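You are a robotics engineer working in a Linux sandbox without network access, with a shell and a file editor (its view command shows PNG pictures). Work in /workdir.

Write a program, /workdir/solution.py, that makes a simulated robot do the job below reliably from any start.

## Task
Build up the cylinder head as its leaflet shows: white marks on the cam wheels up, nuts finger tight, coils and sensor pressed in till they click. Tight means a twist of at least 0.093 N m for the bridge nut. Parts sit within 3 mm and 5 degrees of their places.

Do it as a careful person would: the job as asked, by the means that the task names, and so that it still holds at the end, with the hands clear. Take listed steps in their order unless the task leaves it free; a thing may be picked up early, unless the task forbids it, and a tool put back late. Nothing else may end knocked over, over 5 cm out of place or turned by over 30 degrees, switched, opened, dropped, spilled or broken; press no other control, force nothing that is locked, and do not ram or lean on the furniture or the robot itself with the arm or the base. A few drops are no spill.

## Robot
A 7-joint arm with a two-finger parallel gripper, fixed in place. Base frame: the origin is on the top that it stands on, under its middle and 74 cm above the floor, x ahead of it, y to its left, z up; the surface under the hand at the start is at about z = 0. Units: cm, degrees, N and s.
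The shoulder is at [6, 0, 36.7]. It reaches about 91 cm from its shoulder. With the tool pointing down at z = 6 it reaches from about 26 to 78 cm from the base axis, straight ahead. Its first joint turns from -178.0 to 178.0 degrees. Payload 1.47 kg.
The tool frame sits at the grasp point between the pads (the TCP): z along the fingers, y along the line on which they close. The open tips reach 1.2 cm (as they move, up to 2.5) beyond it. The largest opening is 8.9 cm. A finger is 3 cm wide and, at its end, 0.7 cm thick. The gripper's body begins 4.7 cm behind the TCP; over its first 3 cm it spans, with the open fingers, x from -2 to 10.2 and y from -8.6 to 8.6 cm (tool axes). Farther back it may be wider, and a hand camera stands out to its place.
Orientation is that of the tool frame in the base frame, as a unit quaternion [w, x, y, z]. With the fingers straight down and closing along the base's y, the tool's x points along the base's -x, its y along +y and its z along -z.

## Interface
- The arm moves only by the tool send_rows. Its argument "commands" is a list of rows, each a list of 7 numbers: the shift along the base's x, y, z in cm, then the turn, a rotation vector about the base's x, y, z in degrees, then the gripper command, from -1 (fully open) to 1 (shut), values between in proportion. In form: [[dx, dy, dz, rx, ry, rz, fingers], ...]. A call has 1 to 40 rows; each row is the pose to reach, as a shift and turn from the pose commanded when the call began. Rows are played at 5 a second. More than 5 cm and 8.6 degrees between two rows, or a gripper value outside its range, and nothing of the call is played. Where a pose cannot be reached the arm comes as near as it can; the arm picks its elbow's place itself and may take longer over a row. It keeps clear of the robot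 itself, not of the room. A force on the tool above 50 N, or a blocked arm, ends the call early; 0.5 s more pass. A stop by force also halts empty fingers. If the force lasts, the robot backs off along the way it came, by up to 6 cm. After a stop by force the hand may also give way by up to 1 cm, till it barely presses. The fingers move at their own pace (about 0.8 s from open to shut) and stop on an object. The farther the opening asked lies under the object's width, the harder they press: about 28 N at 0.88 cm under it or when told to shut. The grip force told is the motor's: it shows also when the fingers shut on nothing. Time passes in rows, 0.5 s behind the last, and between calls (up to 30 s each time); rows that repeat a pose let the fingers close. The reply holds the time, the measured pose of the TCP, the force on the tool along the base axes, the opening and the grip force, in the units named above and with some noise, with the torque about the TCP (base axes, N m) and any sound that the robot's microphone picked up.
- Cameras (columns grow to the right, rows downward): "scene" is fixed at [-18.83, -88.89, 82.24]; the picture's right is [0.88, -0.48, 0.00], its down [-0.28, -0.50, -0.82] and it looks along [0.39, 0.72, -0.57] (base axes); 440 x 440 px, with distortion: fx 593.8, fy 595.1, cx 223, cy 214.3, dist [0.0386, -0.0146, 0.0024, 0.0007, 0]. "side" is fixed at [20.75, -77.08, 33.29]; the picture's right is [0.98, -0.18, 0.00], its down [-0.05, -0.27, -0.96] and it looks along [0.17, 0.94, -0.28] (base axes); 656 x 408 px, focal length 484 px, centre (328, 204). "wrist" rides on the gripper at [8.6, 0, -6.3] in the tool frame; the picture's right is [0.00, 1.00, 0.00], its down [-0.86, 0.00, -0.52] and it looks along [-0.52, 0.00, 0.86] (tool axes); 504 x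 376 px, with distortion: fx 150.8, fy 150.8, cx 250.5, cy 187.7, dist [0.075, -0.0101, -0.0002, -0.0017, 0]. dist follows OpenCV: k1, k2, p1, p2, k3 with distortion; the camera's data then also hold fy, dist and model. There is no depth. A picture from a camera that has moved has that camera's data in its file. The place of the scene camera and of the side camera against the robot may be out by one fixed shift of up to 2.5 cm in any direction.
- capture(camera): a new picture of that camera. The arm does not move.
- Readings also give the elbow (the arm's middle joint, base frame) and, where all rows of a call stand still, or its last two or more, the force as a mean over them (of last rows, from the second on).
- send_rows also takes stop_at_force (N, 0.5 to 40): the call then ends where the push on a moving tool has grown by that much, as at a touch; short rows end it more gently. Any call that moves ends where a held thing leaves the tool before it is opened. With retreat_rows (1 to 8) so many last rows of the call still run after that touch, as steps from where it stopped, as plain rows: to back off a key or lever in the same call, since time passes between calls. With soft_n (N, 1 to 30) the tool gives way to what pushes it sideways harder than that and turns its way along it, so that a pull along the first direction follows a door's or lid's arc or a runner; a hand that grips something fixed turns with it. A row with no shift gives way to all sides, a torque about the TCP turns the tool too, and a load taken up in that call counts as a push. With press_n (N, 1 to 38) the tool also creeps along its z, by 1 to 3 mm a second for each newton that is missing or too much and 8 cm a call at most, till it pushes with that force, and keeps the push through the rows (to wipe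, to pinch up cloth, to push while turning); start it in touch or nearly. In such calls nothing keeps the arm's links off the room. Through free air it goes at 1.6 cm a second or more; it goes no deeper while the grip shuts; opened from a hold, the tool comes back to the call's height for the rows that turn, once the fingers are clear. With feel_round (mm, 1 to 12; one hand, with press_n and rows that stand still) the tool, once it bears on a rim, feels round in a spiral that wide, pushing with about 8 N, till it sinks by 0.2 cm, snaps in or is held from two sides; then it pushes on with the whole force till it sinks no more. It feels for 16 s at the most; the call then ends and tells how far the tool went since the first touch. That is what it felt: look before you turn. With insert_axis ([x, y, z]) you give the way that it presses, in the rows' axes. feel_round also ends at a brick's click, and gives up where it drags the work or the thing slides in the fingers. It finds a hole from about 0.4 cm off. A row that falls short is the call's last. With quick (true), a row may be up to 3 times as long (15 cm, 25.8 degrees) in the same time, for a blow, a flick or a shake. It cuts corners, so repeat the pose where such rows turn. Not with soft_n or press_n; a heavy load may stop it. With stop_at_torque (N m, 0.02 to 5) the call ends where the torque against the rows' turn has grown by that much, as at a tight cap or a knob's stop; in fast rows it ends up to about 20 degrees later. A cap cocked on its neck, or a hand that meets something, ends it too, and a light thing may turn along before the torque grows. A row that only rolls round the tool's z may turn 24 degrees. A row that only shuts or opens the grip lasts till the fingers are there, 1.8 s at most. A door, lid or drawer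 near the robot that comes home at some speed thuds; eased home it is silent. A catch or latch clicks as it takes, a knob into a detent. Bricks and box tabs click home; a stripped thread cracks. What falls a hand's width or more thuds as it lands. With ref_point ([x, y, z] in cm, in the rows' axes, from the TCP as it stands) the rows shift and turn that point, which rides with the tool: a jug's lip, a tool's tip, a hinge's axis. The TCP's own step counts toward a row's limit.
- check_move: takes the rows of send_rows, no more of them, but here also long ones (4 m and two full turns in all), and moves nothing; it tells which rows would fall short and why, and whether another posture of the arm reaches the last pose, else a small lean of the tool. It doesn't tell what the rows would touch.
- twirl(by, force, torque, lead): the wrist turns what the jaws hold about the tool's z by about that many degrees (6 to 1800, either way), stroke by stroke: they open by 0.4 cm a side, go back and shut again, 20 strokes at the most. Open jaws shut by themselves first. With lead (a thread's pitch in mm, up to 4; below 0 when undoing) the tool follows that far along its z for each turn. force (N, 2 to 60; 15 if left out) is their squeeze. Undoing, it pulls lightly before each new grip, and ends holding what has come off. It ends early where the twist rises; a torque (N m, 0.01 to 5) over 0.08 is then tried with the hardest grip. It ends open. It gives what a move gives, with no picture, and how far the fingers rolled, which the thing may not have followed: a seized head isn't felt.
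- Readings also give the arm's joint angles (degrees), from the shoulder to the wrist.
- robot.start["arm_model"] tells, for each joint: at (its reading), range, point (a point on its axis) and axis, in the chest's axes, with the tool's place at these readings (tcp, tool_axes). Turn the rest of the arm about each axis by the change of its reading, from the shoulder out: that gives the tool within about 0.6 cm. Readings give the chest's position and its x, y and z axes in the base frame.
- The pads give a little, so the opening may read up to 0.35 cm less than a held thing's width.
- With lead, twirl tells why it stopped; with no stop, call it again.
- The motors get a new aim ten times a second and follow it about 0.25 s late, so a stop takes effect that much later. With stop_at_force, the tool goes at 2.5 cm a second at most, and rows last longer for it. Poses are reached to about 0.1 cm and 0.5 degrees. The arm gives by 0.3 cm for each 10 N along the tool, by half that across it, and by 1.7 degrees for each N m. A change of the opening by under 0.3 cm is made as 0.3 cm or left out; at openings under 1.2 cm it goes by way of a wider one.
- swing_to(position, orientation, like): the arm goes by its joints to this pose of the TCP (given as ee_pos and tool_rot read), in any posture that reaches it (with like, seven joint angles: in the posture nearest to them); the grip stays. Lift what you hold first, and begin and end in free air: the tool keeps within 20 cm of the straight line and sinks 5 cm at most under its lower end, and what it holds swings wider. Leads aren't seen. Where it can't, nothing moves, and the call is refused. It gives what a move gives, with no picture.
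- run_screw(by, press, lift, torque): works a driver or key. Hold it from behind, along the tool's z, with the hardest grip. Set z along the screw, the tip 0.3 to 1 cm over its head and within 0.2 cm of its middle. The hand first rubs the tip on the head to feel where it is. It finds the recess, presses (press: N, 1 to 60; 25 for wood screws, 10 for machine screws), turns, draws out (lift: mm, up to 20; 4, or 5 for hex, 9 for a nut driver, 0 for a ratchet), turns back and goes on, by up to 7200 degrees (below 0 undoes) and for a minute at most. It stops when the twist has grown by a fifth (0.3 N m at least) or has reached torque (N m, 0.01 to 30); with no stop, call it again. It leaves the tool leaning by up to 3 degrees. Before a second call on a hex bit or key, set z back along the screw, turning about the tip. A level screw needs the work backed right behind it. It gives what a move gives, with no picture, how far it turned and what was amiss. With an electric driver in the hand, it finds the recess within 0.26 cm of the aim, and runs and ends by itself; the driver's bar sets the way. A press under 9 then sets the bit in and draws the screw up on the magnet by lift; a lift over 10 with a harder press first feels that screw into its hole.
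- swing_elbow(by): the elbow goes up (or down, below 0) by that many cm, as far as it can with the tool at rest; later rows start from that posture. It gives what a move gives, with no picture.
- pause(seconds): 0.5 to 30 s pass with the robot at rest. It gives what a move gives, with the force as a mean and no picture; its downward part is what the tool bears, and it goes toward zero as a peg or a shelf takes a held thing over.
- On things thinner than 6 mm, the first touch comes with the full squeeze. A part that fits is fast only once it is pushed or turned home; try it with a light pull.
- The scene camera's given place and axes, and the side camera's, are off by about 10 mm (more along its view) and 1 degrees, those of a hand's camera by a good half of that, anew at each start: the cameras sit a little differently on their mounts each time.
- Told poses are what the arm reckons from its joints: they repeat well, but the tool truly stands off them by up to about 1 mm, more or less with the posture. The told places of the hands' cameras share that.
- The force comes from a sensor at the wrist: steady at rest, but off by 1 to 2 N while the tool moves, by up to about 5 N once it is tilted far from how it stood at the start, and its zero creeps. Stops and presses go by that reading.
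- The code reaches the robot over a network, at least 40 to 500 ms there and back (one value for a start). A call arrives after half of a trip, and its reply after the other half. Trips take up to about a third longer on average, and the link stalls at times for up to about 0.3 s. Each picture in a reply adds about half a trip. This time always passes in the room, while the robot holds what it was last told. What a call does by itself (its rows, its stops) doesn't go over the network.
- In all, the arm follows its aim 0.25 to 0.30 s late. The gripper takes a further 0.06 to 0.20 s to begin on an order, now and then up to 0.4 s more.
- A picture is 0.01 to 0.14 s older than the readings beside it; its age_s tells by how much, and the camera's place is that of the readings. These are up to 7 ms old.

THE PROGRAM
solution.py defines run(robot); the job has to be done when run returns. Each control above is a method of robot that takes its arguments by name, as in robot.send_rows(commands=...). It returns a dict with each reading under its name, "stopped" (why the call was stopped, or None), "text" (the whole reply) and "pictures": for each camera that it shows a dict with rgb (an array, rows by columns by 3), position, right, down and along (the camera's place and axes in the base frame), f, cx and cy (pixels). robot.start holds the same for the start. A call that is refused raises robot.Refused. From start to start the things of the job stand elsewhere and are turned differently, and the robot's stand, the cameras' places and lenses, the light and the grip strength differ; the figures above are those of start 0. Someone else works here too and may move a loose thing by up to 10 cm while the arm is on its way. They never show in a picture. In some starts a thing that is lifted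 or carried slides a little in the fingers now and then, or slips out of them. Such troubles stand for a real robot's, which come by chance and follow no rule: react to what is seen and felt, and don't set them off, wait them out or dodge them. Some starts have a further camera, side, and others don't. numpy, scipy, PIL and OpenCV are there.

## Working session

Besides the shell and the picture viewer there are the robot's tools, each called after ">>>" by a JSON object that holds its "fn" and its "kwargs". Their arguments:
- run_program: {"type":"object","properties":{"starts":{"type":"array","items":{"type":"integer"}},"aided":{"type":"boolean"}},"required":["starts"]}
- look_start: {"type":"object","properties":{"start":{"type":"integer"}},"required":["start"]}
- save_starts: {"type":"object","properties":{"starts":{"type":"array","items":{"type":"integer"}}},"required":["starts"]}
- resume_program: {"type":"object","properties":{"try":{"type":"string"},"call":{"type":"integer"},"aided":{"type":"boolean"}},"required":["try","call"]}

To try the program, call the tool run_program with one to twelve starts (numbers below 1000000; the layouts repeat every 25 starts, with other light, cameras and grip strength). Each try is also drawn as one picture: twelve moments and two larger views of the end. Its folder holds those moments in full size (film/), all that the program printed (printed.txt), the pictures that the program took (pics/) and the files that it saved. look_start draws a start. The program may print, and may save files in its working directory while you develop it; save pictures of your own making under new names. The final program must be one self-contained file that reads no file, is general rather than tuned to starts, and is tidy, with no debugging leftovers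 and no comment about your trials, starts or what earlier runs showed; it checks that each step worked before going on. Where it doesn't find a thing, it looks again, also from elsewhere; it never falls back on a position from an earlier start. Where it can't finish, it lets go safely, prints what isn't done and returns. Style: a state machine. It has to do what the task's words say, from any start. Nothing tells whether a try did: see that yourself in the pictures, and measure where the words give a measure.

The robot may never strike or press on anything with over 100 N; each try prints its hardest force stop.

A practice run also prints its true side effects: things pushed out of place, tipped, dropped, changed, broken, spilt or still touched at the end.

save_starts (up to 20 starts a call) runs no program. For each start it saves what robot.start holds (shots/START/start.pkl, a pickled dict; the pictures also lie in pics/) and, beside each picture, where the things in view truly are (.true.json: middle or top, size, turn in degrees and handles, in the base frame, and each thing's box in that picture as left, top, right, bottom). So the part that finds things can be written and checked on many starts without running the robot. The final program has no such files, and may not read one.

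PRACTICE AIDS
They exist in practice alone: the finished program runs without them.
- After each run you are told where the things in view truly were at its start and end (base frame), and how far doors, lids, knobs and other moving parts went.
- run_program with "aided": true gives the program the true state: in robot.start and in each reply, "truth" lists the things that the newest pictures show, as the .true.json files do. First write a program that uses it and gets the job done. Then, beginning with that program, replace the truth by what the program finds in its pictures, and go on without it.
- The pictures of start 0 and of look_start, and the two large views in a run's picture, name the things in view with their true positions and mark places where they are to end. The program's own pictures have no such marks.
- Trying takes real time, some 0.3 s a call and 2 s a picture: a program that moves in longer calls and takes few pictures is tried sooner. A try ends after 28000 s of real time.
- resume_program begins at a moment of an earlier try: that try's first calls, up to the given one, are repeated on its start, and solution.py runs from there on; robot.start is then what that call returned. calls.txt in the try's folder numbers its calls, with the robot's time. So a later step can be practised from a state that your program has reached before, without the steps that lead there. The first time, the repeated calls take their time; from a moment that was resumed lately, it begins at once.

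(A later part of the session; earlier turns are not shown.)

```bash
cd /workdir; cat src/62_grips.py src/63_scene.py
```

```text
# ---------------------------------------------------------------------------------------------------------
# Ways to hold the parts
# ---------------------------------------------------------------------------------------------------------

PAD_HALF_WIDTH, PAD_LENGTH = 1.55, 3.4
SPINS = turn(Z, np.arange(0.0, 360.0, 15.0))
ENDS = turn(Z, [0.0, 180.0])


@dataclass(eq=False)
class Grip:
    """The tool's pose in a part's frame, the part's width there, and whether it can be fitted while held so."""
    tool: np.ndarray
    width: float
    cost: float = 0.0
    fits: bool = True


@dataclass
class Section:
    """A piece of a part that the pads can take: `span` along the z axis of each of the `frames`.

    A slant of 0 points the tool down that axis, one of 90 across it, and the pads end `reach` beyond it. Along
    the axis they are placed by their lowest corner (`floors`) or by their middle (`middles`). The part's
    `weight` acts at the height `balance`.
    """
    width: float
    span: tuple
    slants: tuple
    reaches: tuple
    floors: tuple = ()
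    middles: tuple = ()
    frames: tuple = (np.eye(4),)
    weight: float = 0.0
    balance: float = 0.0

    def hold(self, tool, heights):
        """How firmly the pads lie on the axis at these heights, from 0 at their border to 1."""
        x, _, z = apply(inverse(tool), lattice(0, 0, heights)).T
        tip = tip_reach(self.width)
        return ramp(np.minimum.reduce([PAD_HALF_WIDTH - np.abs(x), tip - z, z - tip + PAD_LENGTH]), 0.0, 0.7) + 1e-9

    def grips(self):
        heights, anywhere = spread(*self.span, 0.05), spread(-6, 6, 0.05)
        for slant, reach in itertools.product(self.slants, self.reaches):
            level = turn(Y, -float(slant)) @ POINTING_DOWN
            corners = apply(level, lattice(BOTH * PAD_HALF_WIDTH, 0, tip_reach(self.width)))
            level = moved(level, [reach - corners[:, 0].max(), 0, -corners[:, 2].min()])
            middle = np.average(anywhere, weights=self.hold(level, anywhere))
            for height in [*self.floors, *np.subtract(self.middles, middle)]:
                tool = moved(level, height * Z)
                hold = self.hold(tool, heights)
                held = 0.05 * hold.sum()
                strain = self.weight * abs(np.average(heights, weights=hold) - self.balance) / held
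                if held > 0.2 and strain < 14:
                    cost = 0.5 / held + 0.06 * strain + 0.05 * abs(reach - PAD_HALF_WIDTH)
                    yield from (Grip(frame @ tool @ end, self.width, cost) for frame in self.frames for end in ENDS)


def shaft_frames(spins, y=0.0, z=0.0):
    """Frames whose z axis runs along a part's x axis, and whose x axis points down at a spin of 0."""
    return shift(0, y, z) @ turn(X, np.asarray(spins, float)) @ turn(Y, 90.0)


SLANTS = np.arange(0, 181, 15)
LOBES = Section(3.7, (-4.65, 0.4), (75, 90, 105), (1.4,), (), (-2.1,), shaft_frames([0, -15, 15], 0.35), 6.7, -1.7)
WHEEL_RIM = Section(6.3, (-12.05, -11.05), SLANTS[4:9], (0.6, 1.2), (), (-12.2,), shaft_frames([0]))
CAM_SECTIONS = [LOBES, replace(LOBES, slants=(60, 120), reaches=(1.45,)), replace(LOBES, slants=(45, 52, 128, 135), reaches=(1.9,)),
                replace(LOBES, frames=shaft_frames([165, 180, 195], 0.35)),
                replace(LOBES, width=3.0, frames=shaft_frames([70, 90, 110, 250, 270, 290])),
                Section(2.04, (0.4, 3.75), (90,), (1.0,), (), (2.07,), shaft_frames(np.arange(0, 360, 15)), 6.7, -1.7)]
BRIDGE_FACES = shaft_frames([0, 90, 180, 270], z=1.07)
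SECTIONS = {
    TAPPET: [Section(2.8, (0, 2.6), SLANTS[:7], (1.15, 1.55, 2.1), (0.3, 1.25), frames=(shift(), flipped(2.6)))],
    INLET_CAM: CAM_SECTIONS,
    EXHAUST_CAM: CAM_SECTIONS,
    BRIDGE: [Section(2.0, (-7.3, 7.3), SLANTS[2:7], (0.75,), (), np.arange(-6.4, 6.5, 1.6), BRIDGE_FACES, 1.4),
             Section(2.0, (-3.0, 3.0), (75, 90), (0.35,), (), (0.0,), BRIDGE_FACES @ shift(-0.72), 1.4)],
    NUT: [Section(1.4, (0.25, 1.3), SLANTS[:7], (0.55, 1.0, 1.55, 2.1), (0.42,)),
          Section(1.4, (0.25, 1.3), (97,), (0.52,), (0.4,)),
          Section(1.6, (0.9, 1.35), SLANTS[:7], (0.6, 1.55, 2.1), (0.2,), frames=(flipped(1.35),))],
    COIL: [Section(3.0, (9.75, 12.45), SLANTS[:10], (0.9, 1.25, 1.55, 2.1), (8.8, 9.5, 10.3), weight=1.9, balance=7.5),
           Section(2.0, (0, 9.75), SLANTS[2:11], (0.8,), (), np.arange(1.4, 8, 1.6), weight=1.9, balance=7.5)],
    SENSOR: [Section(2.6, (2.4, 4.3), SLANTS[:10], (0.5, 1.05, 1.55, 2.1), (1.5, 2.0, 2.5)),
             Section(1.6, (0, 1.5), SLANTS[4:9], (0.9,), (), (-0.6, -0.1)),
             Section(1.6, (4.3, 5.5), SLANTS[4:9], (0.9,), (), (6.1, 6.4)),
             Section(5.5, (-0.7, 0.7), (0,), (0.8, 1.55, 2.3), (-0.9, -0.4), frames=(shift(z=2.75) @ turn(X, 90.0),))],
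}


def symmetries(kind):
    return SPINS if kind.is_round else ENDS if kind is BRIDGE else ENDS[:1]


def can_fit(kind, tool):
    """Whether a part held so can be fitted: nuts and bridges have to be held from above and near their middle."""
    slant, middle = angle_between(tool[:3, 2], -Z), apply(inverse(tool), kind.middle)
    return kind not in (NUT, BRIDGE) or slant < 35 and abs(middle[0]) < 2.5


@lru_cache(maxsize=None)
def grips_of(kind):
    """The grips in which nothing but the pads touches the part."""
    found = []
    for section in SECTIONS[kind]:
        grips, balls = list(section.grips()), np.concatenate(finger_balls(round(section.width + 0.4, 1)))
        room = ball_room(np.array([grip.tool for grip in grips]), balls, kind.solids)
        found += [replace(grip, fits=can_fit(kind, grip.tool)) for grip, gap in zip(grips, room) if gap > 0.05]
    return found


# ---------------------------------------------------------------------------------------------------------
# Ways for the hand to a part's place and away from it
# ---------------------------------------------------------------------------------------------------------

WIDE, NARROW, NUT_OPENING = 1.8, 0.8, 2.3
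HOVER_HEIGHT = 17.5
CARRY_HEIGHTS = np.array([10.0, 13.0, 15.7, HOVER_HEIGHT])
STEEPEST_LEAN = 78.0


@dataclass
class Lane:
    """Straight lines from a place up to where the arm can swing, and the arm's posture up there."""
    stops: list
    joints: np.ndarray


@dataclass
class Visit:
    """A pose of the empty hand, the arm's posture there, and the lane that leads to it."""
    tool: np.ndarray
    joints: np.ndarray
    lane: Lane


@dataclass
class Way:
    """Where the part and the tool are at a place, how far the fingers open there, and the lanes of the empty
    and the loaded hand."""
    part: np.ndarray
    tool: np.ndarray
    opening: float
    empty: Lane
    loaded: Lane
    cost: float


def load_of(kind, grip):
    """The balls of a held part in the tool frame."""
    return np.c_[apply(inverse(grip.tool), kind.balls[:, :3]), kind.balls[:, 3]]


def lean_cost(tools):
    lean = angle_between(tools[..., :3, 2], -Z) / 45
    return 0.5 * lean + 0.4 * lean ** 2


class Place:
    """A pose at which a part is picked up or put down. It has to rise by `lift` before it can move sideways.

    Where it is `screwed` on, the hand needs room to turn, and would rather hold it on the tool's own axis.
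    """

    def __init__(self, kind, pose, obstacles, lift=0.7, screwed=False):
        self.kind, self.pose, self.obstacles, self.lift, self.screwed = kind, pose, obstacles, lift, screwed
        self.own, self.ways, self.supply = placed(kind.solids, pose), {}, {}

    def choices(self, grip):
        """Those of the part's like poses at which the tool points downward and its tips are above the bench."""
        parts = self.pose @ symmetries(self.kind)
        tools = parts @ grip.tool
        corners = apply(tools, lattice(BOTH * PAD_HALF_WIDTH, BOTH * (grip.width / 2 + 1.1), tip_reach(grip.width)))
        return parts[(angle_between(tools[:, :3, 2], -Z) < STEEPEST_LEAN) & (corners[..., 2].min(1) > TIP_MARGIN)]

    def holding_cost(self, grip):
        return self.screwed * (4 * length(grip.tool[:2, 3]) + angle_between(grip.tool[:3, 2], -Z) / 8)

    def least_cost(self, grip):
        return lean_cost(self.choices(grip) @ grip.tool).min(initial=np.inf) + self.holding_cost(grip)

    def way(self, grip):
        """The best way to the place with that grip, or None."""
        if grip not in self.ways:
            self.supply[grip] = self.find_ways(grip)
            self.reject(grip)
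        return self.ways[grip]

    def reject(self, grip):
        """Goes on to the next best way with that grip."""
        self.ways[grip] = next(self.supply[grip], None)

    def find_ways(self, grip):
        parts = self.choices(grip)
        if not len(parts):
            return
        tools, load = parts @ grip.tool, load_of(self.kind, grip)
        wide, narrow, shut = (hand_room(tools, grip.width + extra, self.obstacles) for extra in (WIDE, NARROW, 0.0))
        wide = np.minimum(wide, hand_room(tools, grip.width + WIDE, [BENCH]) + 0.3)
        free = np.flatnonzero((np.minimum(narrow, shut) > 0) & (hand_room(tools, grip.width + NARROW, [BENCH]) > 0))
        if not len(free):
            return
        joints, costs = best_postures(tools[free], self.obstacles + [BENCH], load)
        costs += lean_cost(tools[free]) + 0.5 * np.maximum(1 - np.minimum(narrow, shut)[free], 0) + 0.3 * (wide[free] < 0.3)
        for k in np.argsort(costs)[:min(np.isfinite(costs).sum(), 5)]:
            tool, opening = tools[free[k]], grip.width + (WIDE if wide[free[k]] > 0.3 else NARROW)
            if self.screwed and np.ptp(turning_room(tool, joints[k], self.pose[:3, 3], NUT_OPENING, self.obstacles)) < 70:
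                continue
            empty = self.lane(tool, joints[k], opening, NO_LOAD)
            loaded = empty and self.lane(tool, joints[k], grip.width, load)
            if loaded:
                yield Way(parts[free[k]], tool, opening, empty, loaded, costs[k] + self.holding_cost(grip))

    def visits(self, tools, gap, room, most, costs=0.0):
        """Visits to up to so many of the tool poses, the easiest first; `room` is what the hand has to spare at each."""
        costs = costs + lean_cost(tools) + 0.5 * np.maximum(1 - room, 0)
        free = np.argsort(np.where(room > 0, costs, np.inf))[:min(np.sum(room > 0), 150)]
        if len(free):
            joints, posture_costs = best_postures(tools[free], self.obstacles + [BENCH])
            for k in np.argsort(costs[free] + posture_costs)[:min(np.isfinite(posture_costs).sum(), most)]:
                lane = self.lane(tools[free[k]], joints[k], gap, NO_LOAD)
                if lane:
                    yield Visit(tools[free[k]], joints[k], lane)

    def lane(self, tool, joints, gap, load):
        """A free lane from the tool's pose upward, or None.

        The empty hand would rather back along its fingers. A part is lifted no higher than it has to be.
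        """
        back, start = -tool[:3, 2], moved(tool, self.lift * Z * bool(len(load)))
        outward = unit((tool[:3, 3] - SHOULDER) * [1, 1, 0])
        exits = [8 * back, 3 * Z, 9 * unit(back * [1, 1, 0]), 4 * back + 6 * outward]
        balls = np.concatenate([*finger_balls(round(gap, 1)), load])
        for way_out in ([exits[1], exits[0], *exits[2:]] if len(load) else exits):
            stops = [tool, start, moved(start, way_out)]
            lowest = np.min(apply(stops[-1], balls[:, :3])[:, 2] - balls[:, 3])
            tops = moved(stops[-1], np.outer(np.maximum(CARRY_HEIGHTS - lowest, 0.5), Z))
            roomy = tops[ball_room(tops, balls, self.obstacles + STAND) > 3.0] if len(load) else []
            stops.append([*roomy, tops[-1]][0])
            tools = along(stops, 1.2)
            if (hand_room(tools, gap, self.obstacles + [BENCH]).min() > -0.03
                    and (len(load) or hand_room(tools, gap, self.own).min() > -TIP_MARGIN)
                    and ball_room(along(stops[1:], 1.2), load, self.obstacles + STAND).min() > -0.2):
                track = follow(joints, along(stops, 3.0))
                if track is not None and arm_room(track, self.obstacles + [BENCH], load).min() > 0:
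                    return Lane([stop for stop, before in zip(stops[1:], stops) if not np.allclose(stop, before)], track[-1])
        return None


def best_grip(start, end, grips, limit=np.inf):
    """The grip that serves both places best, and its cost; None and infinity if none stays under the limit."""
    bounds = np.array([grip.cost + start.least_cost(grip) for grip in grips])
    bounds += [end.least_cost(grip) if np.isfinite(bound) else 0.0 for grip, bound in zip(grips, bounds)]
    best, best_cost = None, np.inf
    for k in np.argsort(bounds):
        if bounds[k] + 0.8 >= min(best_cost, limit):
            break
        grip = grips[k]
        if start.way(grip) and end.way(grip):
            cost = grip.cost + start.way(grip).cost + end.way(grip).cost
            if cost < min(best_cost, limit):
                best, best_cost = grip, cost
    return best, best_cost


# ---------------------------------------------------------------------------------------------------------
# What is known of the bench
# ---------------------------------------------------------------------------------------------------------

class Scene:
    """The head, the leaflet, the loose things and the parts that are fitted.

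    Things that are `lost` are kept clear of till they turn up again. `unsure` are finds that still need a close
    look, and `mistaken` those that it has not borne out.
    """

    def __init__(self, head, leaflet, area):
        self.head, self.leaflet, self.area = head, leaflet, area
        self.loose, self.fitted, self.lost, self.unsure, self.mistaken = [], {}, [], [], []

    def solids(self, *without):
        things = [self.head, self.leaflet, *self.loose, *self.fitted.values()]
        return [solid for thing in things if thing not in without for solid in thing.solids]

    def obstacles(self, *without):
        """The things' solids, those of lost things, and the wall behind the leaflet."""
        wall = box((-40, -18.5), (-150, 150), (0, 150)).at(self.leaflet.pose)
        return self.solids(*without) + [solid for thing in self.lost for solid in thing.solids] + [wall]

    def swing_obstacles(self, height):
        """For swings, the space over the bench counts as taken up to a height."""
        return self.obstacles() + [layer(height)]

    def assembly(self):
        """The head and its fitted parts as one thing. The bridges sit exactly enough to aim by."""
        solids = [solid for seat in self.fitted for solid in placed(seat.kind.solids, seat.pose)]
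        outlines = [solid for seat in self.fitted if seat.kind is BRIDGE for solid in placed(BRIDGE.outlines, seat.pose)]
        return Thing(replace(HEAD, solids=HEAD.solids + solids, outlines=HEAD.outlines + outlines), self.head.pose, self.head.rest)

    def parts(self, kind):
        return [thing for thing in self.loose if thing.kind is kind]

    def missing(self, kind):
        return STOCK[kind][0] - len(self.parts(kind)) - sum(seat.kind is kind for seat in self.fitted)

    def gone(self, views):
        """The loose things that the views show to be no longer there."""
        return [thing for thing in self.loose if is_gone(thing, views, STAND + self.solids(thing))]

    def lose(self, thing):
        self.loose.remove(thing)
        self.lost.append(thing)

    def find_missing(self, views, area, sought=None):
        """Adds the missing things that the views show, and returns them. For the `sought` kind a faint likeness will do."""
        evidence, added = Evidence(views, STAND + self.solids()), []
        for kind, (_, least) in STOCK.items():
            wrong = [thing.middle for thing in self.mistaken if thing.kind is kind]
            found = find(kind, evidence, area, self.missing(kind) + len(wrong)) if self.missing(kind) else []
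            found = [thing for thing in found if thing.score > (0.33 if kind is sought else least)
                     and all(length(thing.middle - spot) > 1.5 for spot in wrong)]
            for thing in found[:self.missing(kind)]:
                self.loose.append(thing)
                added.append(thing)
                evidence.cover(thing.solids)
                alike = sorted((lost for lost in self.lost if lost.kind is kind), key=lambda lost: length(lost.middle - thing.middle))
                self.lost = [lost for lost in self.lost if lost not in alike[:1]]
        for thing in added:
            settle(thing, STAND + self.solids(thing))
        return added
```

```bash
cd /workdir; sed -n 255,310p runs/033_start77/log.txt | cut -c1-220; sed -n 951,1005p runs/033_start77/calls.txt | cut -c1-200 | head -30; ls runs/033_start77/pics | tail -5
```

```text
SEARCH #792 t1349 cpu63 m234
  scene 5 tap:0.87 coi:0.84 cam:0.61 inl:1.00 exh:1.00 sen:0.74 coi:0.71 bri:0.78 tap:1.00 nut:0.84
CHOOSE #811 t1382 cpu63 m234
EXAMINE #811 t1382 cpu63 m234
  first 0.00 0.00 [0.10 -0.03 0.00]
  examined bridge 2 tilt 0.00 score 0.96 [17.92 11.83 1.07] T[-0.12 -0.03 0.03]t0
CHOOSE #829 t1416 cpu64 m234
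  plan drag bridge [17.92 11.83 1.07] [2.68 6.47 0.00] 50
DRAG #829 t1416 cpu69 m234
  confirm 0.69 0.77 [17.87 12.03 1.07] [-0.05 0.20 0.00] T[-0.07 -0.23 0.03]t0
  confirm 0.67 0.76 [17.89 12.02 1.08] [0.02 -0.01 0.00] T[-0.09 -0.22 0.02]t0
  touch [-0.02 0.06 -0.14] [-0.50 -0.40 1.70]
  dragged [2.70 6.46 -1.93] [0.30 -0.50 0.90] None
! drag: the bridge was drawn out, to be gripped
RECOVER #842 t1449 cpu69 m234
CHOOSE #846 t1455 cpu69 m234
SEARCH #846 t1455 cpu69 m234
  scene 5 tap:0.87 coi:0.84 cam:0.61 inl:1.00 exh:1.00 sen:0.74 coi:0.71 bri:0.77 tap:1.00 nut:0.84
CHOOSE #865 t1488 cpu70 m234
EXAMINE #865 t1488 cpu70 m234
  first 0.00 0.00 [0.07 -0.03 0.00]
  examined bridge 2 tilt 0.00 score 0.96 [17.90 11.84 1.07] T[-0.10 -0.04 0.03]t0
CHOOSE #883 t1521 cpu71 m234
  plan drag bridge [17.90 11.84 1.07] [2.68 6.47 0.00] 50
DRAG #883 t1521 cpu76 m234
  confirm 0.68 0.78 [17.90 12.03 1.07] [0.00 0.19 0.00] T[-0.10 -0.23 0.03]t0
  confirm 0.70 0.75 [17.89 12.00 1.07] [-0.01 -0.03 0.00] T[-0.09 -0.20 0.03]t0
! drag: the hand was stopped on its way down: stopped in row 6: the force on the tool changed by as much as was asked; the commanded pose now lies on the row's line, as far along as the tool got
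RECOVER #894 t1547 cpu77 m234
CHOOSE #899 t1555 cpu77 m234
  plan drag bridge [17.89 12.00 1.07] [2.68 6.47 0.00] 50
DRAG #899 t1555 cpu82 m234
  confirm 0.69 0.79 [17.90 12.05 1.07] [0.01 0.05 0.00] T[-0.10 -0.25 0.03]t0
  confirm 0.68 0.77 [17.91 12.05 1.08] [0.01 -0.00 0.00] T[-0.11 -0.25 0.02]t0
  touch [-0.01 -0.00 0.01] [0.20 0.00 1.30]
  dragged [2.71 6.42 -1.54] [0.40 -0.20 1.20] None
! drag: the bridge was drawn out, to be gripped
RECOVER #910 t1583 cpu82 m234
CHOOSE #914 t1588 cpu82 m234
SEARCH #914 t1588 cpu82 m234
  scene 5 tap:0.87 coi:0.84 cam:0.61 inl:1.00 exh:1.00 sen:0.74 coi:0.71 bri:0.77 tap:1.00 nut:0.84
CHOOSE #933 t1622 cpu83 m234
EXAMINE #933 t1622 cpu83 m234
  first 0.00 0.00 [0.09 -0.04 0.00]
  examined bridge 2 tilt 0.00 score 0.96 [17.91 11.82 1.07] T[-0.11 -0.02 0.03]t0
CHOOSE #951 t1655 cpu84 m234
  plan drag bridge [17.91 11.82 1.07] [2.68 6.47 0.00] 50
DRAG #951 t1655 cpu89 m234
  confirm 0.69 0.78 [17.89 12.06 1.08] [-0.02 0.24 0.00] T[-0.09 -0.26 0.02]t0
  confirm 0.68 0.74 [17.88 12.02 1.08] [-0.01 -0.04 0.00] T[-0.08 -0.22 0.02]t0
  touch [-0.09 0.09 -0.07] [-0.10 0.00 1.30]
  dragged [2.62 6.49 -1.54] [0.40 -0.30 1.50] None
! drag: the bridge was drawn out, to be gripped
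RECOVER #964 t1689 cpu89 m234
CHOOSE #968 t1694 cpu89 m234
SEARCH #968 t1694 cpu89 m234
951 1655.4 s send_rows
952 1662.8 s send_rows
953 1664.8 s swing_to
954 1667.2 s swing_to
955 1667.6 s check_move
956 1668.9 s pause
957 1669.4 s capture
958 1674.5 s send_rows
959 1677.5 s send_rows
960 1678.8 s pause
961 1679.2 s capture
962 1681.9 s send_rows
963 1683.5 s send_rows
964 1689.2 s send_rows
965 1691.1 s send_rows
966 1693.0 s send_rows
967 1693.4 s check_move
968 1694.5 s send_rows
969 1696.8 s send_rows
970 1699.2 s swing_to
971 1701.3 s swing_to
972 1703.0 s swing_to
973 1704.3 s pause
974 1704.7 s capture
975 1707.5 s swing_to
976 1708.8 s pause
977 1709.3 s capture
978 1712.3 s swing_to
979 1713.8 s pause
980 1714.2 s capture
988_wrist.png
991_wrist.json
991_wrist.png
995_wrist.json
995_wrist.png
```

View /workdir/runs/033_start77/film.png

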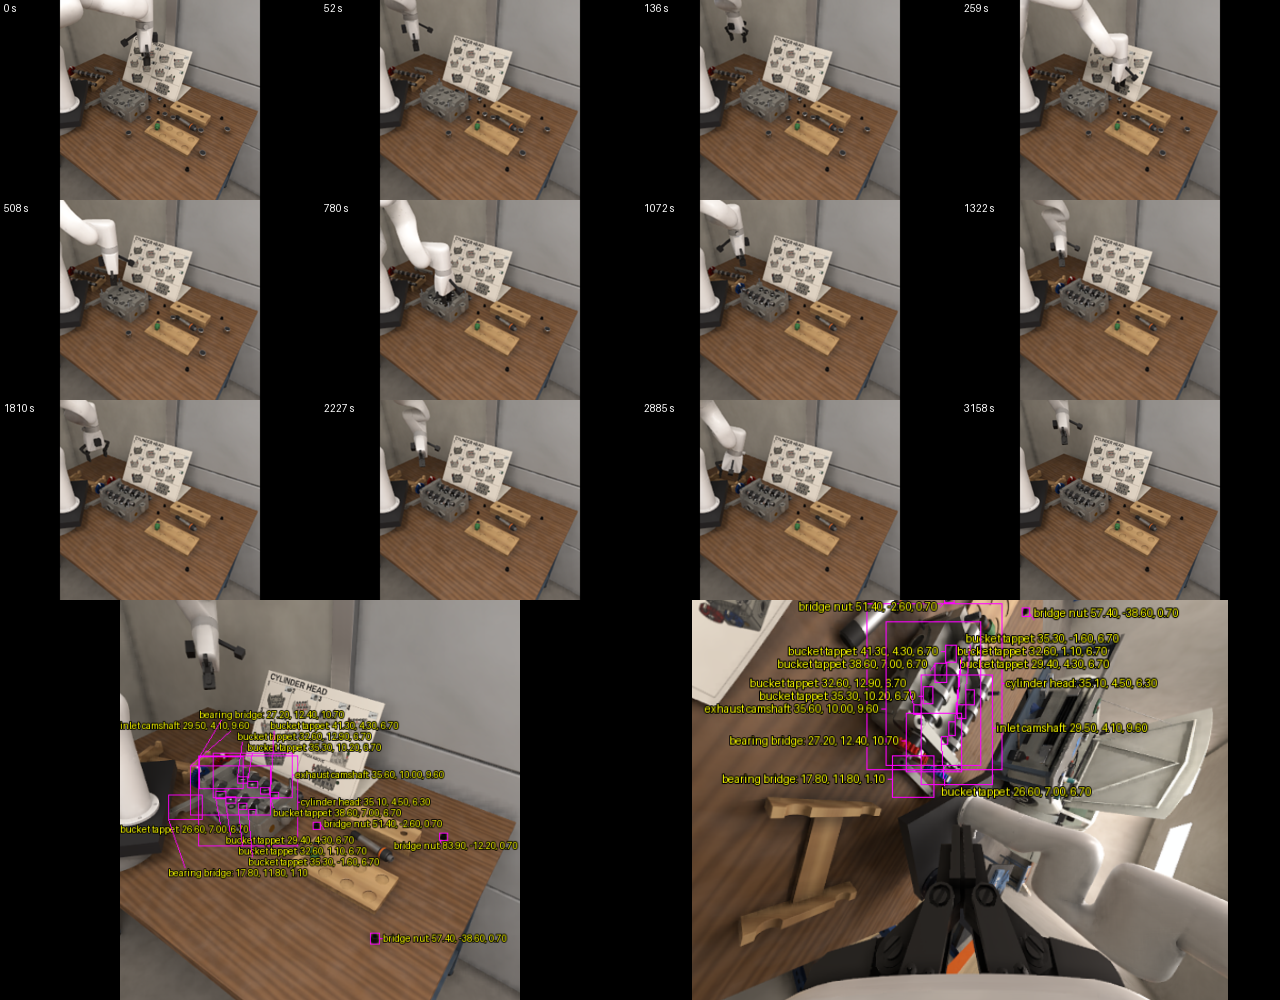

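```bash
cd /workdir; cat src/70_arm.py src/20_robot.py
```

```text
# ---------------------------------------------------------------------------------------------------------
# Driving the arm
# ---------------------------------------------------------------------------------------------------------

class Setback(Exception):
    """A step did not work out; the job goes on from what is seen and felt then."""


class Refusal(Setback):
    """The robot would not make a move."""


class Arm:
    """Moves the tool to poses in the base frame and keeps the newest readings."""

    def __init__(self, robot):
        self.robot, self.trail, self.clicked = robot, [], False
        self.read(robot.start)
        self.opening = FULL_GAP if self.gap > FULL_GAP - 0.3 else self.gap
        self.camera = Camera(inverse(self.pose) @ camera_pose(robot.start["pictures"]["wrist"]))

    def read(self, reply):
        w, x, y, z = reply["tool_rot"]
        self.pose = shift(*reply["ee_pos"])
        self.pose[:3, :3] = Rotation.from_quat([x, y, z, w]).as_matrix()
        self.joints, self.force = np.array(reply["joint angles"], float), np.array(reply["ft_force"], float)
        self.torque, self.gap, self.stopped = np.array(reply["torque"], float), reply["finger_gap"], reply.get("stopped")
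        self.clicked |= bool(re.search(r"heard.*(snap|click)", reply.get("text", "")))

    def call(self, control, **arguments):
        """Runs one of the robot's controls; tells whether it ran to its end."""
        try:
            self.read(getattr(self.robot, control)(**arguments))
        except self.robot.Refused as refusal:
            raise Refusal(f"{control} was refused: {refusal}") from None
        return not self.stopped

    def rows(self, stops, step):
        """Rows that lead from the first of the stops through the others."""
        poses, first = [], stops[0]
        for start, end in zip(stops, stops[1:]):
            count = max(length(end[:3, 3] - start[:3, 3]) / step, length(turn_between(start, end)) / 8.2, 1)
            poses += list(blend(start, end, spread(0, 1, 1 / count)[1:]))
        fingers = float(np.clip(1 - self.opening / 4.46, -1, 1))
        return [[*map(float, pose[:3, 3] - first[:3, 3]), *map(float, turn_between(first, pose)), fingers] for pose in poses]

    def line(self, *stops, step=2.5, **options):
        """Goes straight from stop to stop, by `step` a row; tells whether nothing stopped it."""
        for stop in stops:
            while len(rows := self.rows([self.pose, stop], step)) > 40:
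                if not self.call("send_rows", commands=rows[:36], **options):
                    return False
            if not self.call("send_rows", commands=rows, **options):
                return False
        return True

    def sweep(self, poses, **options):
        """Goes from the first of the poses through the others in one move; tells whether nothing stopped it."""
        return self.call("send_rows", commands=self.rows(poses, 2.5), **options)

    def go(self, *stops, step=2.5):
        if not self.line(*stops, step=step):
            raise Setback(f"the arm was stopped: {self.stopped}")

    def feel(self, *stops, force=5.0, step=0.2):
        """Goes slowly through the stops till it touches something; tells whether it did."""
        return not self.line(*stops, step=step, stop_at_force=force)

    def push(self, force):
        """Pushes down harder and harder on what the tool touches, till that clicks home or the force is reached.

        The arm yields sideways under the load, which would cock the part, so the tool is steered back each time.
        """
        start = self.pose
        for _ in range(22):
            off = (self.pose - start)[:3, 3]
            if self.clicked or self.force[2] > force or off[2] < -2.0:
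                break
            if not self.sweep(moved(self.pose, np.outer(np.linspace(0, 1, 8), -off * [1, 1, 0] - 0.16 * Z))):
                break
            log_last = off, self.force
        log("  push", (self.pose - start)[:3, 3], self.force, self.clicked, locals().get("log_last"))

    def descend(self, *stops):
        """Goes through the stops with care, and keeps the way back."""
        for stop in stops:
            self.trail.append(self.pose)
            if self.feel(stop, force=8, step=0.5):
                raise Setback(f"the hand was stopped on its way down: {self.stopped}")

    def retreat(self):
        """Goes back up the way that was kept."""
        while self.trail:
            stop = self.trail.pop()
            self.go(stop, step=0.8 if length(stop[:3, 3] - self.pose[:3, 3]) < 5 else 2.0)

    def reaches(self, stops):
        rows = self.rows([self.pose, *stops], 4.5)
        return not self.robot.check_move(commands=rows[::-1][::len(rows) // 40 + 1][::-1]).get("would fall short")

    def stand(self, rows=1, **options):
        return self.sweep([self.pose] * (rows + 1), **options)

    def set_fingers(self, opening):
        if opening != self.opening:
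            self.opening = opening
            self.stand(2)

    def rest(self, seconds=0.5):
        self.call("pause", seconds=seconds)

    def align(self, target, tolerance=0.03):
        """Goes with care to a pose in free air and takes out what the arm is off by."""
        for _ in range(3):
            if self.feel(target, force=8, step=0.3):
                raise Setback(f"the hand was stopped on its way: {self.stopped}")
            self.rest()
            if length(self.pose[:3, 3] - target[:3, 3]) < tolerance and length(turn_between(self.pose, target)) < 0.2:
                break

    def look(self):
        self.rest()
        return View(self.robot.capture(camera="wrist")["pictures"]["wrist"], self.camera, self.gap)

    def hop(self, joints):
        tool = tool_pose(joints)
        x, y, z, w = map(float, Rotation.from_matrix(tool[:3, :3]).as_quat())
        if not self.call("swing_to", position=tool[:3, 3].tolist(), orientation=[w, x, y, z], like=joints.tolist()):
            raise Setback(f"the arm was stopped: {self.stopped}")

    def swing(self, goal, obstacles, load=NO_LOAD):
        """Goes to a posture by hops short enough that the robot keeps to the planned path; tells whether it found one."""
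        barred = []
        for longest in (65, 45, 30, 30):
            path = swing_path(self.joints, goal, self.gap, load, obstacles, barred)
            if path is None:
                break
            try:
                for end in path:
                    start = self.joints
                    for share in spread(0, 1, longest / max(joint_distance(start, end), longest))[1:]:
                        self.hop(start + share * (end - start))
                return True
            except Refusal:
                barred += [np.array([self.joints, end])] * (longest < 65)
        return False


# ---------------------------------------------------------------------------------------------------------
# The robot's shape and kinematics
# ---------------------------------------------------------------------------------------------------------

SHOULDER = np.array([6.0, 0.0, 36.7])
UPPER_ARM = np.array([5.25, 0.0, 29.3])
FOREARM = np.array([-7.75, 0.0, 34.25])
WRIST_TO_TCP = np.array([-7.6, 0.0, 24.68])
JOINT_AXES = (Z, Y, Z, Y, Z, Y, Z)
JOINT_LIMITS = np.array([[-175, 175], [-116, 118], [-175, 175], [-3, 181], [-175, 175], [-95, 178], [-175, 175]])
FULL_GAP = 8.9
POINTING_DOWN = turn(X, 180.0)
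CAMERA_MOUNT = shift(8.6, 0, -6.3) @ turn(Y, -31.1) @ turn(Z, 90.0)


def layer(height):
    """The bench and the space over it up to that height."""
    return box((-150, 150), (-150, 150), (-5, height))


BENCH = layer(0.0)
STAND = [box((-13.6, 13.6), (-13.1, 22.1), (7, 10)), cylinder(11.2, (0, 7)), cylinder(3.2, (10, 150), -10, 17),
         cylinder(7.0, (10, 27), 6), cylinder(6.4, (27, 42), 6)]

# Balls (x, y, z, radius) on the links, by the number of the joint that carries them.
LINK_BALLS = {
    1: [(0, 0, 0, 5.6), (0, 5, 0, 5.6), (0, 9, 0, 5.4)],
    2: [(0, 9.5, 5, 4.8), (0, 9, 11.5, 4.8), (0, 4.5, 12, 4.8), (0, 0, 12, 4.8), (0, 0, 18, 4.8), (1.5, 0, 24, 5)],
    4: [(0, 0, 0, 5.2), (0, -4, 0, 5), (0, -8, 0, 4.8), (-4, -8, 1, 4.4), (-7.75, -7, 3, 4.4), (-7.75, -3, 6, 4.4),
        (-7.75, 0, 10, 4.4), (-7.75, 0, 16, 4.4)],
    5: [(0, 0, -13, 4.2), (0, -4, -10, 4.2), (0, -7.5, -6, 4), (0, -8, 0, 4), (0, -4, 0, 4)],
    6: [(0, 0, 0, 4.2), (-4, 0, 0, 4), (-7.6, 0, -0.5, 4), (-7.6, 0, 3, 4), (-7.6, 0, 6.5, 4)],
}


def tip_reach(gap):
    """How far the finger tips stand beyond the TCP at this opening."""
    return float(np.interp(gap, [0, 0.9, 1.8, 3.1, 4.5, 5.6, 6.7, 7.8, 8.9],
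                           [2.45, 2.5, 2.53, 2.48, 2.38, 2.2, 1.96, 1.65, 1.23]))


@lru_cache(maxsize=None)
def finger_solids(gap):
    tip, face = tip_reach(gap), gap / 2
    elbow_y, elbow_z = np.interp(gap, [0, 2.2, 8.9], [4.5, 5.3, 7.8]), np.interp(gap, [0, 2.2, 8.9], [-4.9, -5.3, -7.5])
    link = np.array([0, elbow_y - face - 1.2, elbow_z - tip + 4.8])
    one = [box((-1.55, 1.55), (face, face + 0.7), (tip - 4.3, tip)),
           box((-1.0, 1.0), (face + 0.3, face + 1.3), (tip - 4.3, tip - 1.3)),
           box((-1.3, 1.3), (face, face + 1.9), (tip - 5.6, tip - 4.0)),
           box((-1.1, 1.1), (-0.6, length(link) + 0.9), (-0.8, 0.8)).at(
               shift(0, face + 1.2, tip - 4.8) @ turn(X, np.degrees(np.arctan2(link[2], link[1]))))]
    return one + [solid.at(turn(Z, 180.0)) for solid in one]


PALM = [box((-2.6, 2.6), (-5.3, 5.3), (-10, -4.7)), box((-3.7, 3.7), (-5.3, 5.3), (-16.3, -9.5)),
        box((-5.8, -3.0), (-1.4, 1.4), (-12.7, -8.1))]
CAMERA_BODY = [box((-1.8, 1.8), (-1.6, 1.6), (-2.9, 0.3)).at(CAMERA_MOUNT),
               box((0, 6.5), (-0.6, 0.6), (-0.6, 0.6)).at(shift(3.3, 0, -12.9) @ turn(Y, -37.0))]


@lru_cache(maxsize=None)
def finger_balls(gap):
    """Balls on the two finger tips and balls on the rest of the hand, in the tool frame."""
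    fingers = balls_of(finger_solids(gap))
    tips = fingers[:, 2] > tip_reach(gap) - 3.0
    corners = lattice(BOTH * 1.55, np.outer(BOTH, gap / 2 + np.array([0, 0.7])).ravel(), tip_reach(gap))
    return np.r_[fingers[tips], np.c_[corners, np.zeros(8)]], np.concatenate([fingers[~tips], balls_of(PALM + CAMERA_BODY)])


def link_frames(joints):
    """The frames behind each of the seven joints; the last one is the tool's."""
    offsets = (SHOULDER, 0 * X, 0 * X, UPPER_ARM, FOREARM, 0 * X, WRIST_TO_TCP)
    frames, frame = [], np.eye(4)
    for k in range(7):
        frame = frame @ shift(*offsets[k]) @ turn(JOINT_AXES[k], joints[..., k] + (180.0 if k == 6 else 0.0))
        frames.append(frame)
    return frames


def tool_pose(joints):
    return link_frames(np.asarray(joints, float))[-1]


def postures(tools, rolls):
    """All joint solutions for the tool poses (n) at the given angles of the last joint (m), as (n, 4 m, 7).

    Solutions that do not exist are NaN.
    """
    hand = tools[:, None, :3, :3] @ turn(Z, 180.0 - rolls)[:, :3, :3]
    reach = tools[:, None, :3, 3] - hand @ WRIST_TO_TCP - SHOULDER
    upper, fore = length(UPPER_ARM), length(FOREARM)
    stretched = np.arctan2(UPPER_ARM[0], UPPER_ARM[2]) - np.arctan2(FOREARM[0], FOREARM[2])
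    seen = np.einsum("nmij,nmi->nmj", hand, reach)
    found = []
    with np.errstate(invalid="ignore"):
        q4 = stretched + np.arccos((length(reach) ** 2 - upper ** 2 - fore ** 2) / (2 * upper * fore))
        along = UPPER_ARM[0] * np.sin(q4) + UPPER_ARM[2] * np.cos(q4) + FOREARM[2]
        opening = np.arccos(along / np.hypot(seen[..., 0], seen[..., 2]))
        for side in (1, -1):
            q6 = side * opening - np.arctan2(seen[..., 0], seen[..., 2])
            q5 = np.pi - np.arctan2(seen[..., 1], np.cos(q6) * seen[..., 0] + np.sin(q6) * seen[..., 2])
            c4, s4, c5, s5, c6, s6 = (f(q) for q in (q4, q5, q6) for f in (np.cos, np.sin))
            up = np.stack([c6 * c5 * -s4 - s6 * c4, s5 * s4, s6 * c5 * -s4 + c6 * c4], -1)
            across = np.stack([c6 * s5, c5, s6 * s5], -1)
            up, across = (np.einsum("nmij,nmj->nmi", hand, vector) for vector in (up, across))
            q1, q2 = np.arctan2(up[..., 1], up[..., 0]), np.arccos(np.clip(up[..., 2], -1, 1))
            q3 = np.arctan2(across[..., 2], -np.cross(across, up)[..., 2])
            for a, b, c in ((q1, q2, q3), (q1 + np.pi, -q2, q3 + np.pi)):
                found.append(np.stack([a, b, c, q4, q5, q6, np.radians(rolls) + 0 * q4], -1))
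    joints = np.degrees(np.concatenate(found, 1))
    joints[..., [0, 2, 4, 5]] = wrap(joints[..., [0, 2, 4, 5]])
    return joints


def limit_margin(joints):
    return np.minimum(joints - JOINT_LIMITS[:, 0], JOINT_LIMITS[:, 1] - joints).min(-1)


def posture_cost(joints):
    """Low for postures with the elbow up and room left in each joint; infinite for impossible ones."""
    margin = limit_margin(joints)
    swivel = np.abs(np.sin(np.radians(joints[..., 1])) * np.sin(np.radians(joints[..., 2])))
    cost = (np.abs(joints[..., 2]) / 150 + 1.5 * swivel + np.abs(joints[..., 4]) / 150
            + np.maximum(12 - margin, 0) / 8 + np.maximum(np.abs(joints[..., 6]) - 130, 0) / 60
            + np.maximum(55 - joints[..., 3], 0) / 15)
    return np.where((margin > 2) & (joints[..., 3] > 33), cost, np.inf)


def arm_balls(joints):
    """Centres (..., n, 3) and radii (n) of the balls on the links, and the joint that carries each."""
    frames = link_frames(joints)
    centres = [apply(frames[k - 1], np.array(balls)[:, :3]) for k, balls in LINK_BALLS.items()]
    radii, carriers = np.array([(ball[3], k) for k, balls in LINK_BALLS.items() for ball in balls]).T
    return np.concatenate(centres, -2), radii, carriers
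```

```bash
cd /workdir/dev; ls; cat p7.py | head -40; cat vis.py | head -70; ls ../runs/033_start77/state*.pkl | tr '\n' ' '
```

```text
ba.py
c1.py
c2.py
c3.py
c4.py
c5.py
corr0.npy
corr0b.npy
d1.py
d2.py
d2all.sh
d3.py
d4.py
d5.py
e1.py
e2.py
e3.py
e4.py
e5.py
e6.py
ed.py
f1.py
f2.py
f3.py
f4.py
f5.py
f6.py
g1.py
g10.py
g11.py
g12.py
g2.py
g3.py
g4.py
g5.py
g6.py
g7.py
g8.py
g9.py
geo.py
h1.py
h2.py
h3.py
h4.py
h5.py
head0.npy
inv0.pkl
inv1.pkl
inv10.pkl
inv11.pkl
inv12.pkl
inv13.pkl
inv14.pkl
inv15.pkl
inv16.pkl
inv17.pkl
inv18.pkl
inv19.pkl
inv2.pkl
inv20.pkl
inv21.pkl
inv22.pkl
inv23.pkl
inv24.pkl
inv26.pkl
inv27.pkl
inv3.pkl
inv32.pkl
inv37.pkl
inv4.pkl
inv5.pkl
inv6.pkl
inv7.pkl
inv8.pkl
inv9.pkl
log.py
m1.py
m2.py
m3.py
m4.py
mode.txt
mos.py
p1.py
p2.py
p3.py
p4.py
p5.py
p6.py
p7.py
s1.py
t1.py
t2.py
t3.py
vis.py
w1.py
w2.py
w3.py
x0.npy
x_cam.py
x_drop.py
x_nut.py
x_press.py
x_swing.py
xlib.py
ylib.py
from p6 import *
for s in map(int,sys.argv[1:]):
    V,sc=scene_of(s); out=[]
    for k,q in enumerate(SEATS):
        if not sc.parts(q.kind): out.append(f'{k}:missing'); continue
        if k>=int(os.environ.get('FROM',12)) and k<int(os.environ.get('TO',16)):
            before={t:t.pose for t in sc.loose}; c=chain(sc,q,None); out.append(f'{k}: '+' > '.join(c))
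            p=plan_for(sc,q,True); t=p.thing if p else sc.parts(q.kind)[0]
        else: t=sc.parts(q.kind)[0]
        sc.loose.remove(t); t.pose=sc.head.pose@q.pose; sc.fitted[q]=t
    print(s,' | '.join(out),flush=True)
import sys,pickle,time,json,glob
sys.path.insert(0,'/workdir'); sys.path.insert(0,'/workdir/dev')
from core import *
import core
from geo import sheet, pk
np.set_printoptions(linewidth=200,suppress=True,precision=2)
core.log=lambda *a:None; core.log_tilt=lambda *a:''
def draw(view,things,scale=2,crop=None,colour=(255,0,0),blockers=(),size=None):
    pts=[]
    for t in things:
        sh=t.kind; eye=apply(inverse(t.pose),view.eye)
        P=np.concatenate([s.edges(eye,0.55*sh.grain)[0] for s in sh.outlines]); P=P[~hidden(eye,P,[s.grown(-.02) for s in sh.solids])]
        P=apply(t.pose,P); P=P[view.sees(P,blockers)]; pts.append(view.pixels(view.local(P)))
    uv=np.concatenate(pts) if pts else np.zeros((0,2)); im=view.rgb; o=np.zeros(2)
    if crop is not None and len(uv):
        mid=(uv.min(0)+uv.max(0))/2; h=int(max(np.ptp(uv,axis=0).max()/2+crop,16)); o=np.round(mid-h).astype(int)
        im=cv2.copyMakeBorder(im,400,400,400,400,0)[o[1]+400:o[1]+400+2*h,o[0]+400:o[0]+400+2*h]
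        if size: scale=size/(2*h)
    elif crop is not None: return np.zeros((size or 50,size or 50,3),np.uint8)
    im=np.ascontiguousarray(cv2.resize(im,None,fx=scale,fy=scale,interpolation=cv2.INTER_CUBIC))
    for p in (uv-o+.5)*scale-.5: cv2.circle(im,(int(round(p[0]*4)),int(round(p[1]*4))),4,colour,-1,cv2.LINE_AA,2)
    return im
def truth(s):
    T={}
    for f in sorted(glob.glob(f'/workdir/shots/{s%25}/pics/*.true.json')):
        for t in json.load(open(f))['things']: T[(t['name'],tuple(t['centre']))]=t
    return list(T.values())

def survey(s):
    f=glob.glob(f'/workdir/runs/0*_start{s}/survey.pkl')[0]; cam=Camera(CAMERA_MOUNT)
    st=pickle.load(open(f'/workdir/shots/{s}/start.pkl','rb'))
    w,x,y,z=st['tool_rot']; T=shift(*st['ee_pos']); T[:3,:3]=Rotation.from_quat([x,y,z,w]).as_matrix()
    cam.mount=inverse(T)@camera_pose(st['pictures']['wrist'])
    V=[View(p,cam,8.9) for p in pickle.load(open(f,'rb'))]; cam.balance(V); return V
PAL=np.array([(90,50,20),(255,220,0),(130,130,130),(-50,-50,0),(-80,-80,60),(125,125,125),(255,0,0),(0,200,255),(0,255,0),(255,120,255)])/255
def false(v): return np.clip(np.einsum('chw,ck->hwk',np.array([v.colours[c] for c in Colour],float),PAL),0,255).astype(np.uint8)
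KINDS={k.name:k for k in (HEAD,LEAFLET,RACK,TRAY,BOARD,INLET_CAM,EXHAUST_CAM,TAPPET,BRIDGE,NUT,COIL,SENSOR)}
def load(s):
    V=survey2(s) if glob.glob(f'/workdir/runs/0*_start{s}/survey2.pkl') else survey(s); T,c,a=pickle.load(open(f'/workdir/dev/inv{s}.pkl','rb')); V[0].camera.correction=c
    return V,[Thing(KINDS[n],p,KINDS[n].rests[r],sc) for n,p,sc,r in T],Area(a)
def mosaic(V,things,area=None,res=.18,z=1.5,marks=(),lim=None):
    lo,hi=(area.hull.min_bound-3,area.hull.max_bound+3) if lim is None else map(np.array,lim)
    xs=np.arange(hi[0],lo[0],-res); ys=np.arange(hi[1],lo[1],-res); P=lattice(xs,ys,z)
    best=np.zeros(len(P)); im=np.zeros((len(P),3)); big=STAND[:1]+STAND[3:]+[t.solids[0] for t in things if t.kind is LEAFLET]
    for v in V:
        d=P-v.eye; w=(-d[:,2]/length(d))**2/length(d); uv=v.pixels(v.local(P)); ok=v.inside(uv); c,r=(uv*ok[:,None]).astype(int).T
        w=w*ok*(length(d)<v.depths(v.hand+big)[r//2,c//2]); m=w>best; best[m]=w[m]
        g=110/np.median(v.rgb[...,1][v.colours[Colour.BENCH]>200]) if (v.colours[Colour.BENCH]>200).any() else 1
        im[m]=sample(v.rgb,uv[m])*g
    im=np.ascontiguousarray(np.clip(im,0,255).reshape(len(xs),len(ys),3).astype(np.uint8))
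    px=lambda p:np.stack([(hi[1]-p[...,1])/res,(hi[0]-p[...,0])/res],-1).astype(np.int32)
    if area is not None: cv2.polylines(im,[px(area.hull.points[area.hull.vertices])],True,(0,255,0),1)
    for t in things:
        B=t.kind.balls; pts=(apply(t.pose,B[:,:3])[:,None]+ring(1,0,12)*(B[:,3,None,None]+.3)).reshape(-1,3)
        cv2.polylines(im,[cv2.convexHull(px(pts))],True,(0,255,255),1); cv2.putText(im,f'{t.kind.name[0]}{t.score*100:.0f}',tuple(px(t.middle)+[8,0]),0,.36,(255,255,0),1)
    for m in marks: cv2.drawMarker(im,tuple(px(np.array(m))),(255,0,0),1,7,1)
    return im
def views_from(D):
    cam=Camera(D['mount']); V=[]
    for d in D['views']:
        p=dict(rgb=d['rgb'],position=d['told'][:3,3],right=d['told'][:3,0],down=d['told'][:3,1],along=d['told'][:3,2],f=d['focal'][0],fy=d['focal'][1],cx=d['centre'][0],cy=d['centre'][1],dist=d['lens'])
        V.append(View(p,cam,d.get('gap',8.9)))
    cam.balance(V[:8]); return V
def survey2(s): return views_from(pickle.load(open(sorted(glob.glob(f'/workdir/runs/0*_start{s}/survey2.pkl'))[-1],'rb')))
def head_truth(s):
    h=[t for t in truth(s) if t['name']=='cylinder head'][0]; return shift(*h['centre'][:2],0)@turn(Z,h['yaw'])@shift(-1.7)
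def restore(D):
    f=lambda n,p,sc,r:Thing(KINDS[n],p,KINDS[n].rests[r] if isinstance(r,int) else Rest(*r),sc); S=D['scene']; area=Area(S['area']); area.inset=1.0
    sc=Scene(f(*S['head']),f(*S['leaflet']),area); sc.loose=[f(*t) for t in S['loose']]; sc.fitted={SEATS[k]:f(*t) for k,t in S['fitted'].items()}
    return sc,Camera(D['mount'],D['correction'],D['gains'])
../runs/033_start77/state1005.pkl ../runs/033_start77/state1022.pkl ../runs/033_start77/state1041.pkl ../runs/033_start77/state1059.pkl ../runs/033_start77/state1076.pkl ../runs/033_start77/state1095.pkl ../runs/033_start77/state1113.pkl ../runs/033_start77/state1129.pkl ../runs/033_start77/state1144.pkl ../runs/033_start77/state1163.pkl ../runs/033_start77/state1181.pkl ../runs/033_start77/state1198.pkl ../runs/033_start77/state1217.pkl ../runs/033_start77/state1235.pkl ../runs/033_start77/state1252.pkl ../runs/033_start77/state1271.pkl ../runs/033_start77/state1289.pkl ../runs/033_start77/state1306.pkl ../runs/033_start77/state131.pkl ../runs/033_start77/state1325.pkl ../runs/033_start77/state1343.pkl ../runs/033_start77/state1359.pkl ../runs/033_start77/state1374.pkl ../runs/033_start77/state1393.pkl ../runs/033_start77/state1411.pkl ../runs/033_start77/state1428.pkl ../runs/033_start77/state144.pkl ../runs/033_start77/state1447.pkl ../runs/033_start77/state1465.pkl ../runs/033_start77/state1482.pkl ../runs/033_start77/state1501.pkl ../runs/033_start77/state1519.pkl ../runs/033_start77/state1535.pkl ../runs/033_start77/state1550.pkl ../runs/033_start77/state1569.pkl ../runs/033_start77/state1587.pkl ../runs/033_start77/state1604.pkl ../runs/033_start77/state161.pkl ../runs/033_start77/state1623.pkl ../runs/033_start77/state1641.pkl ../runs/033_start77/state1658.pkl ../runs/033_start77/state1677.pkl ../runs/033_start77/state1695.pkl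 ../runs/033_start77/state195.pkl ../runs/033_start77/state239.pkl ../runs/033_start77/state284.pkl ../runs/033_start77/state330.pkl ../runs/033_start77/state375.pkl ../runs/033_start77/state423.pkl ../runs/033_start77/state486.pkl ../runs/033_start77/state552.pkl ../runs/033_start77/state637.pkl ../runs/033_start77/state691.pkl ../runs/033_start77/state775.pkl ../runs/033_start77/state792.pkl ../runs/033_start77/state811.pkl ../runs/033_start77/state829.pkl ../runs/033_start77/state846.pkl ../runs/033_start77/state865.pkl ../runs/033_start77/state88.pkl ../runs/033_start77/state883.pkl ../runs/033_start77/state899.pkl ../runs/033_start77/state914.pkl ../runs/033_start77/state933.pkl ../runs/033_start77/state951.pkl ../runs/033_start77/state968.pkl ../runs/033_start77/state987.pkl 
```

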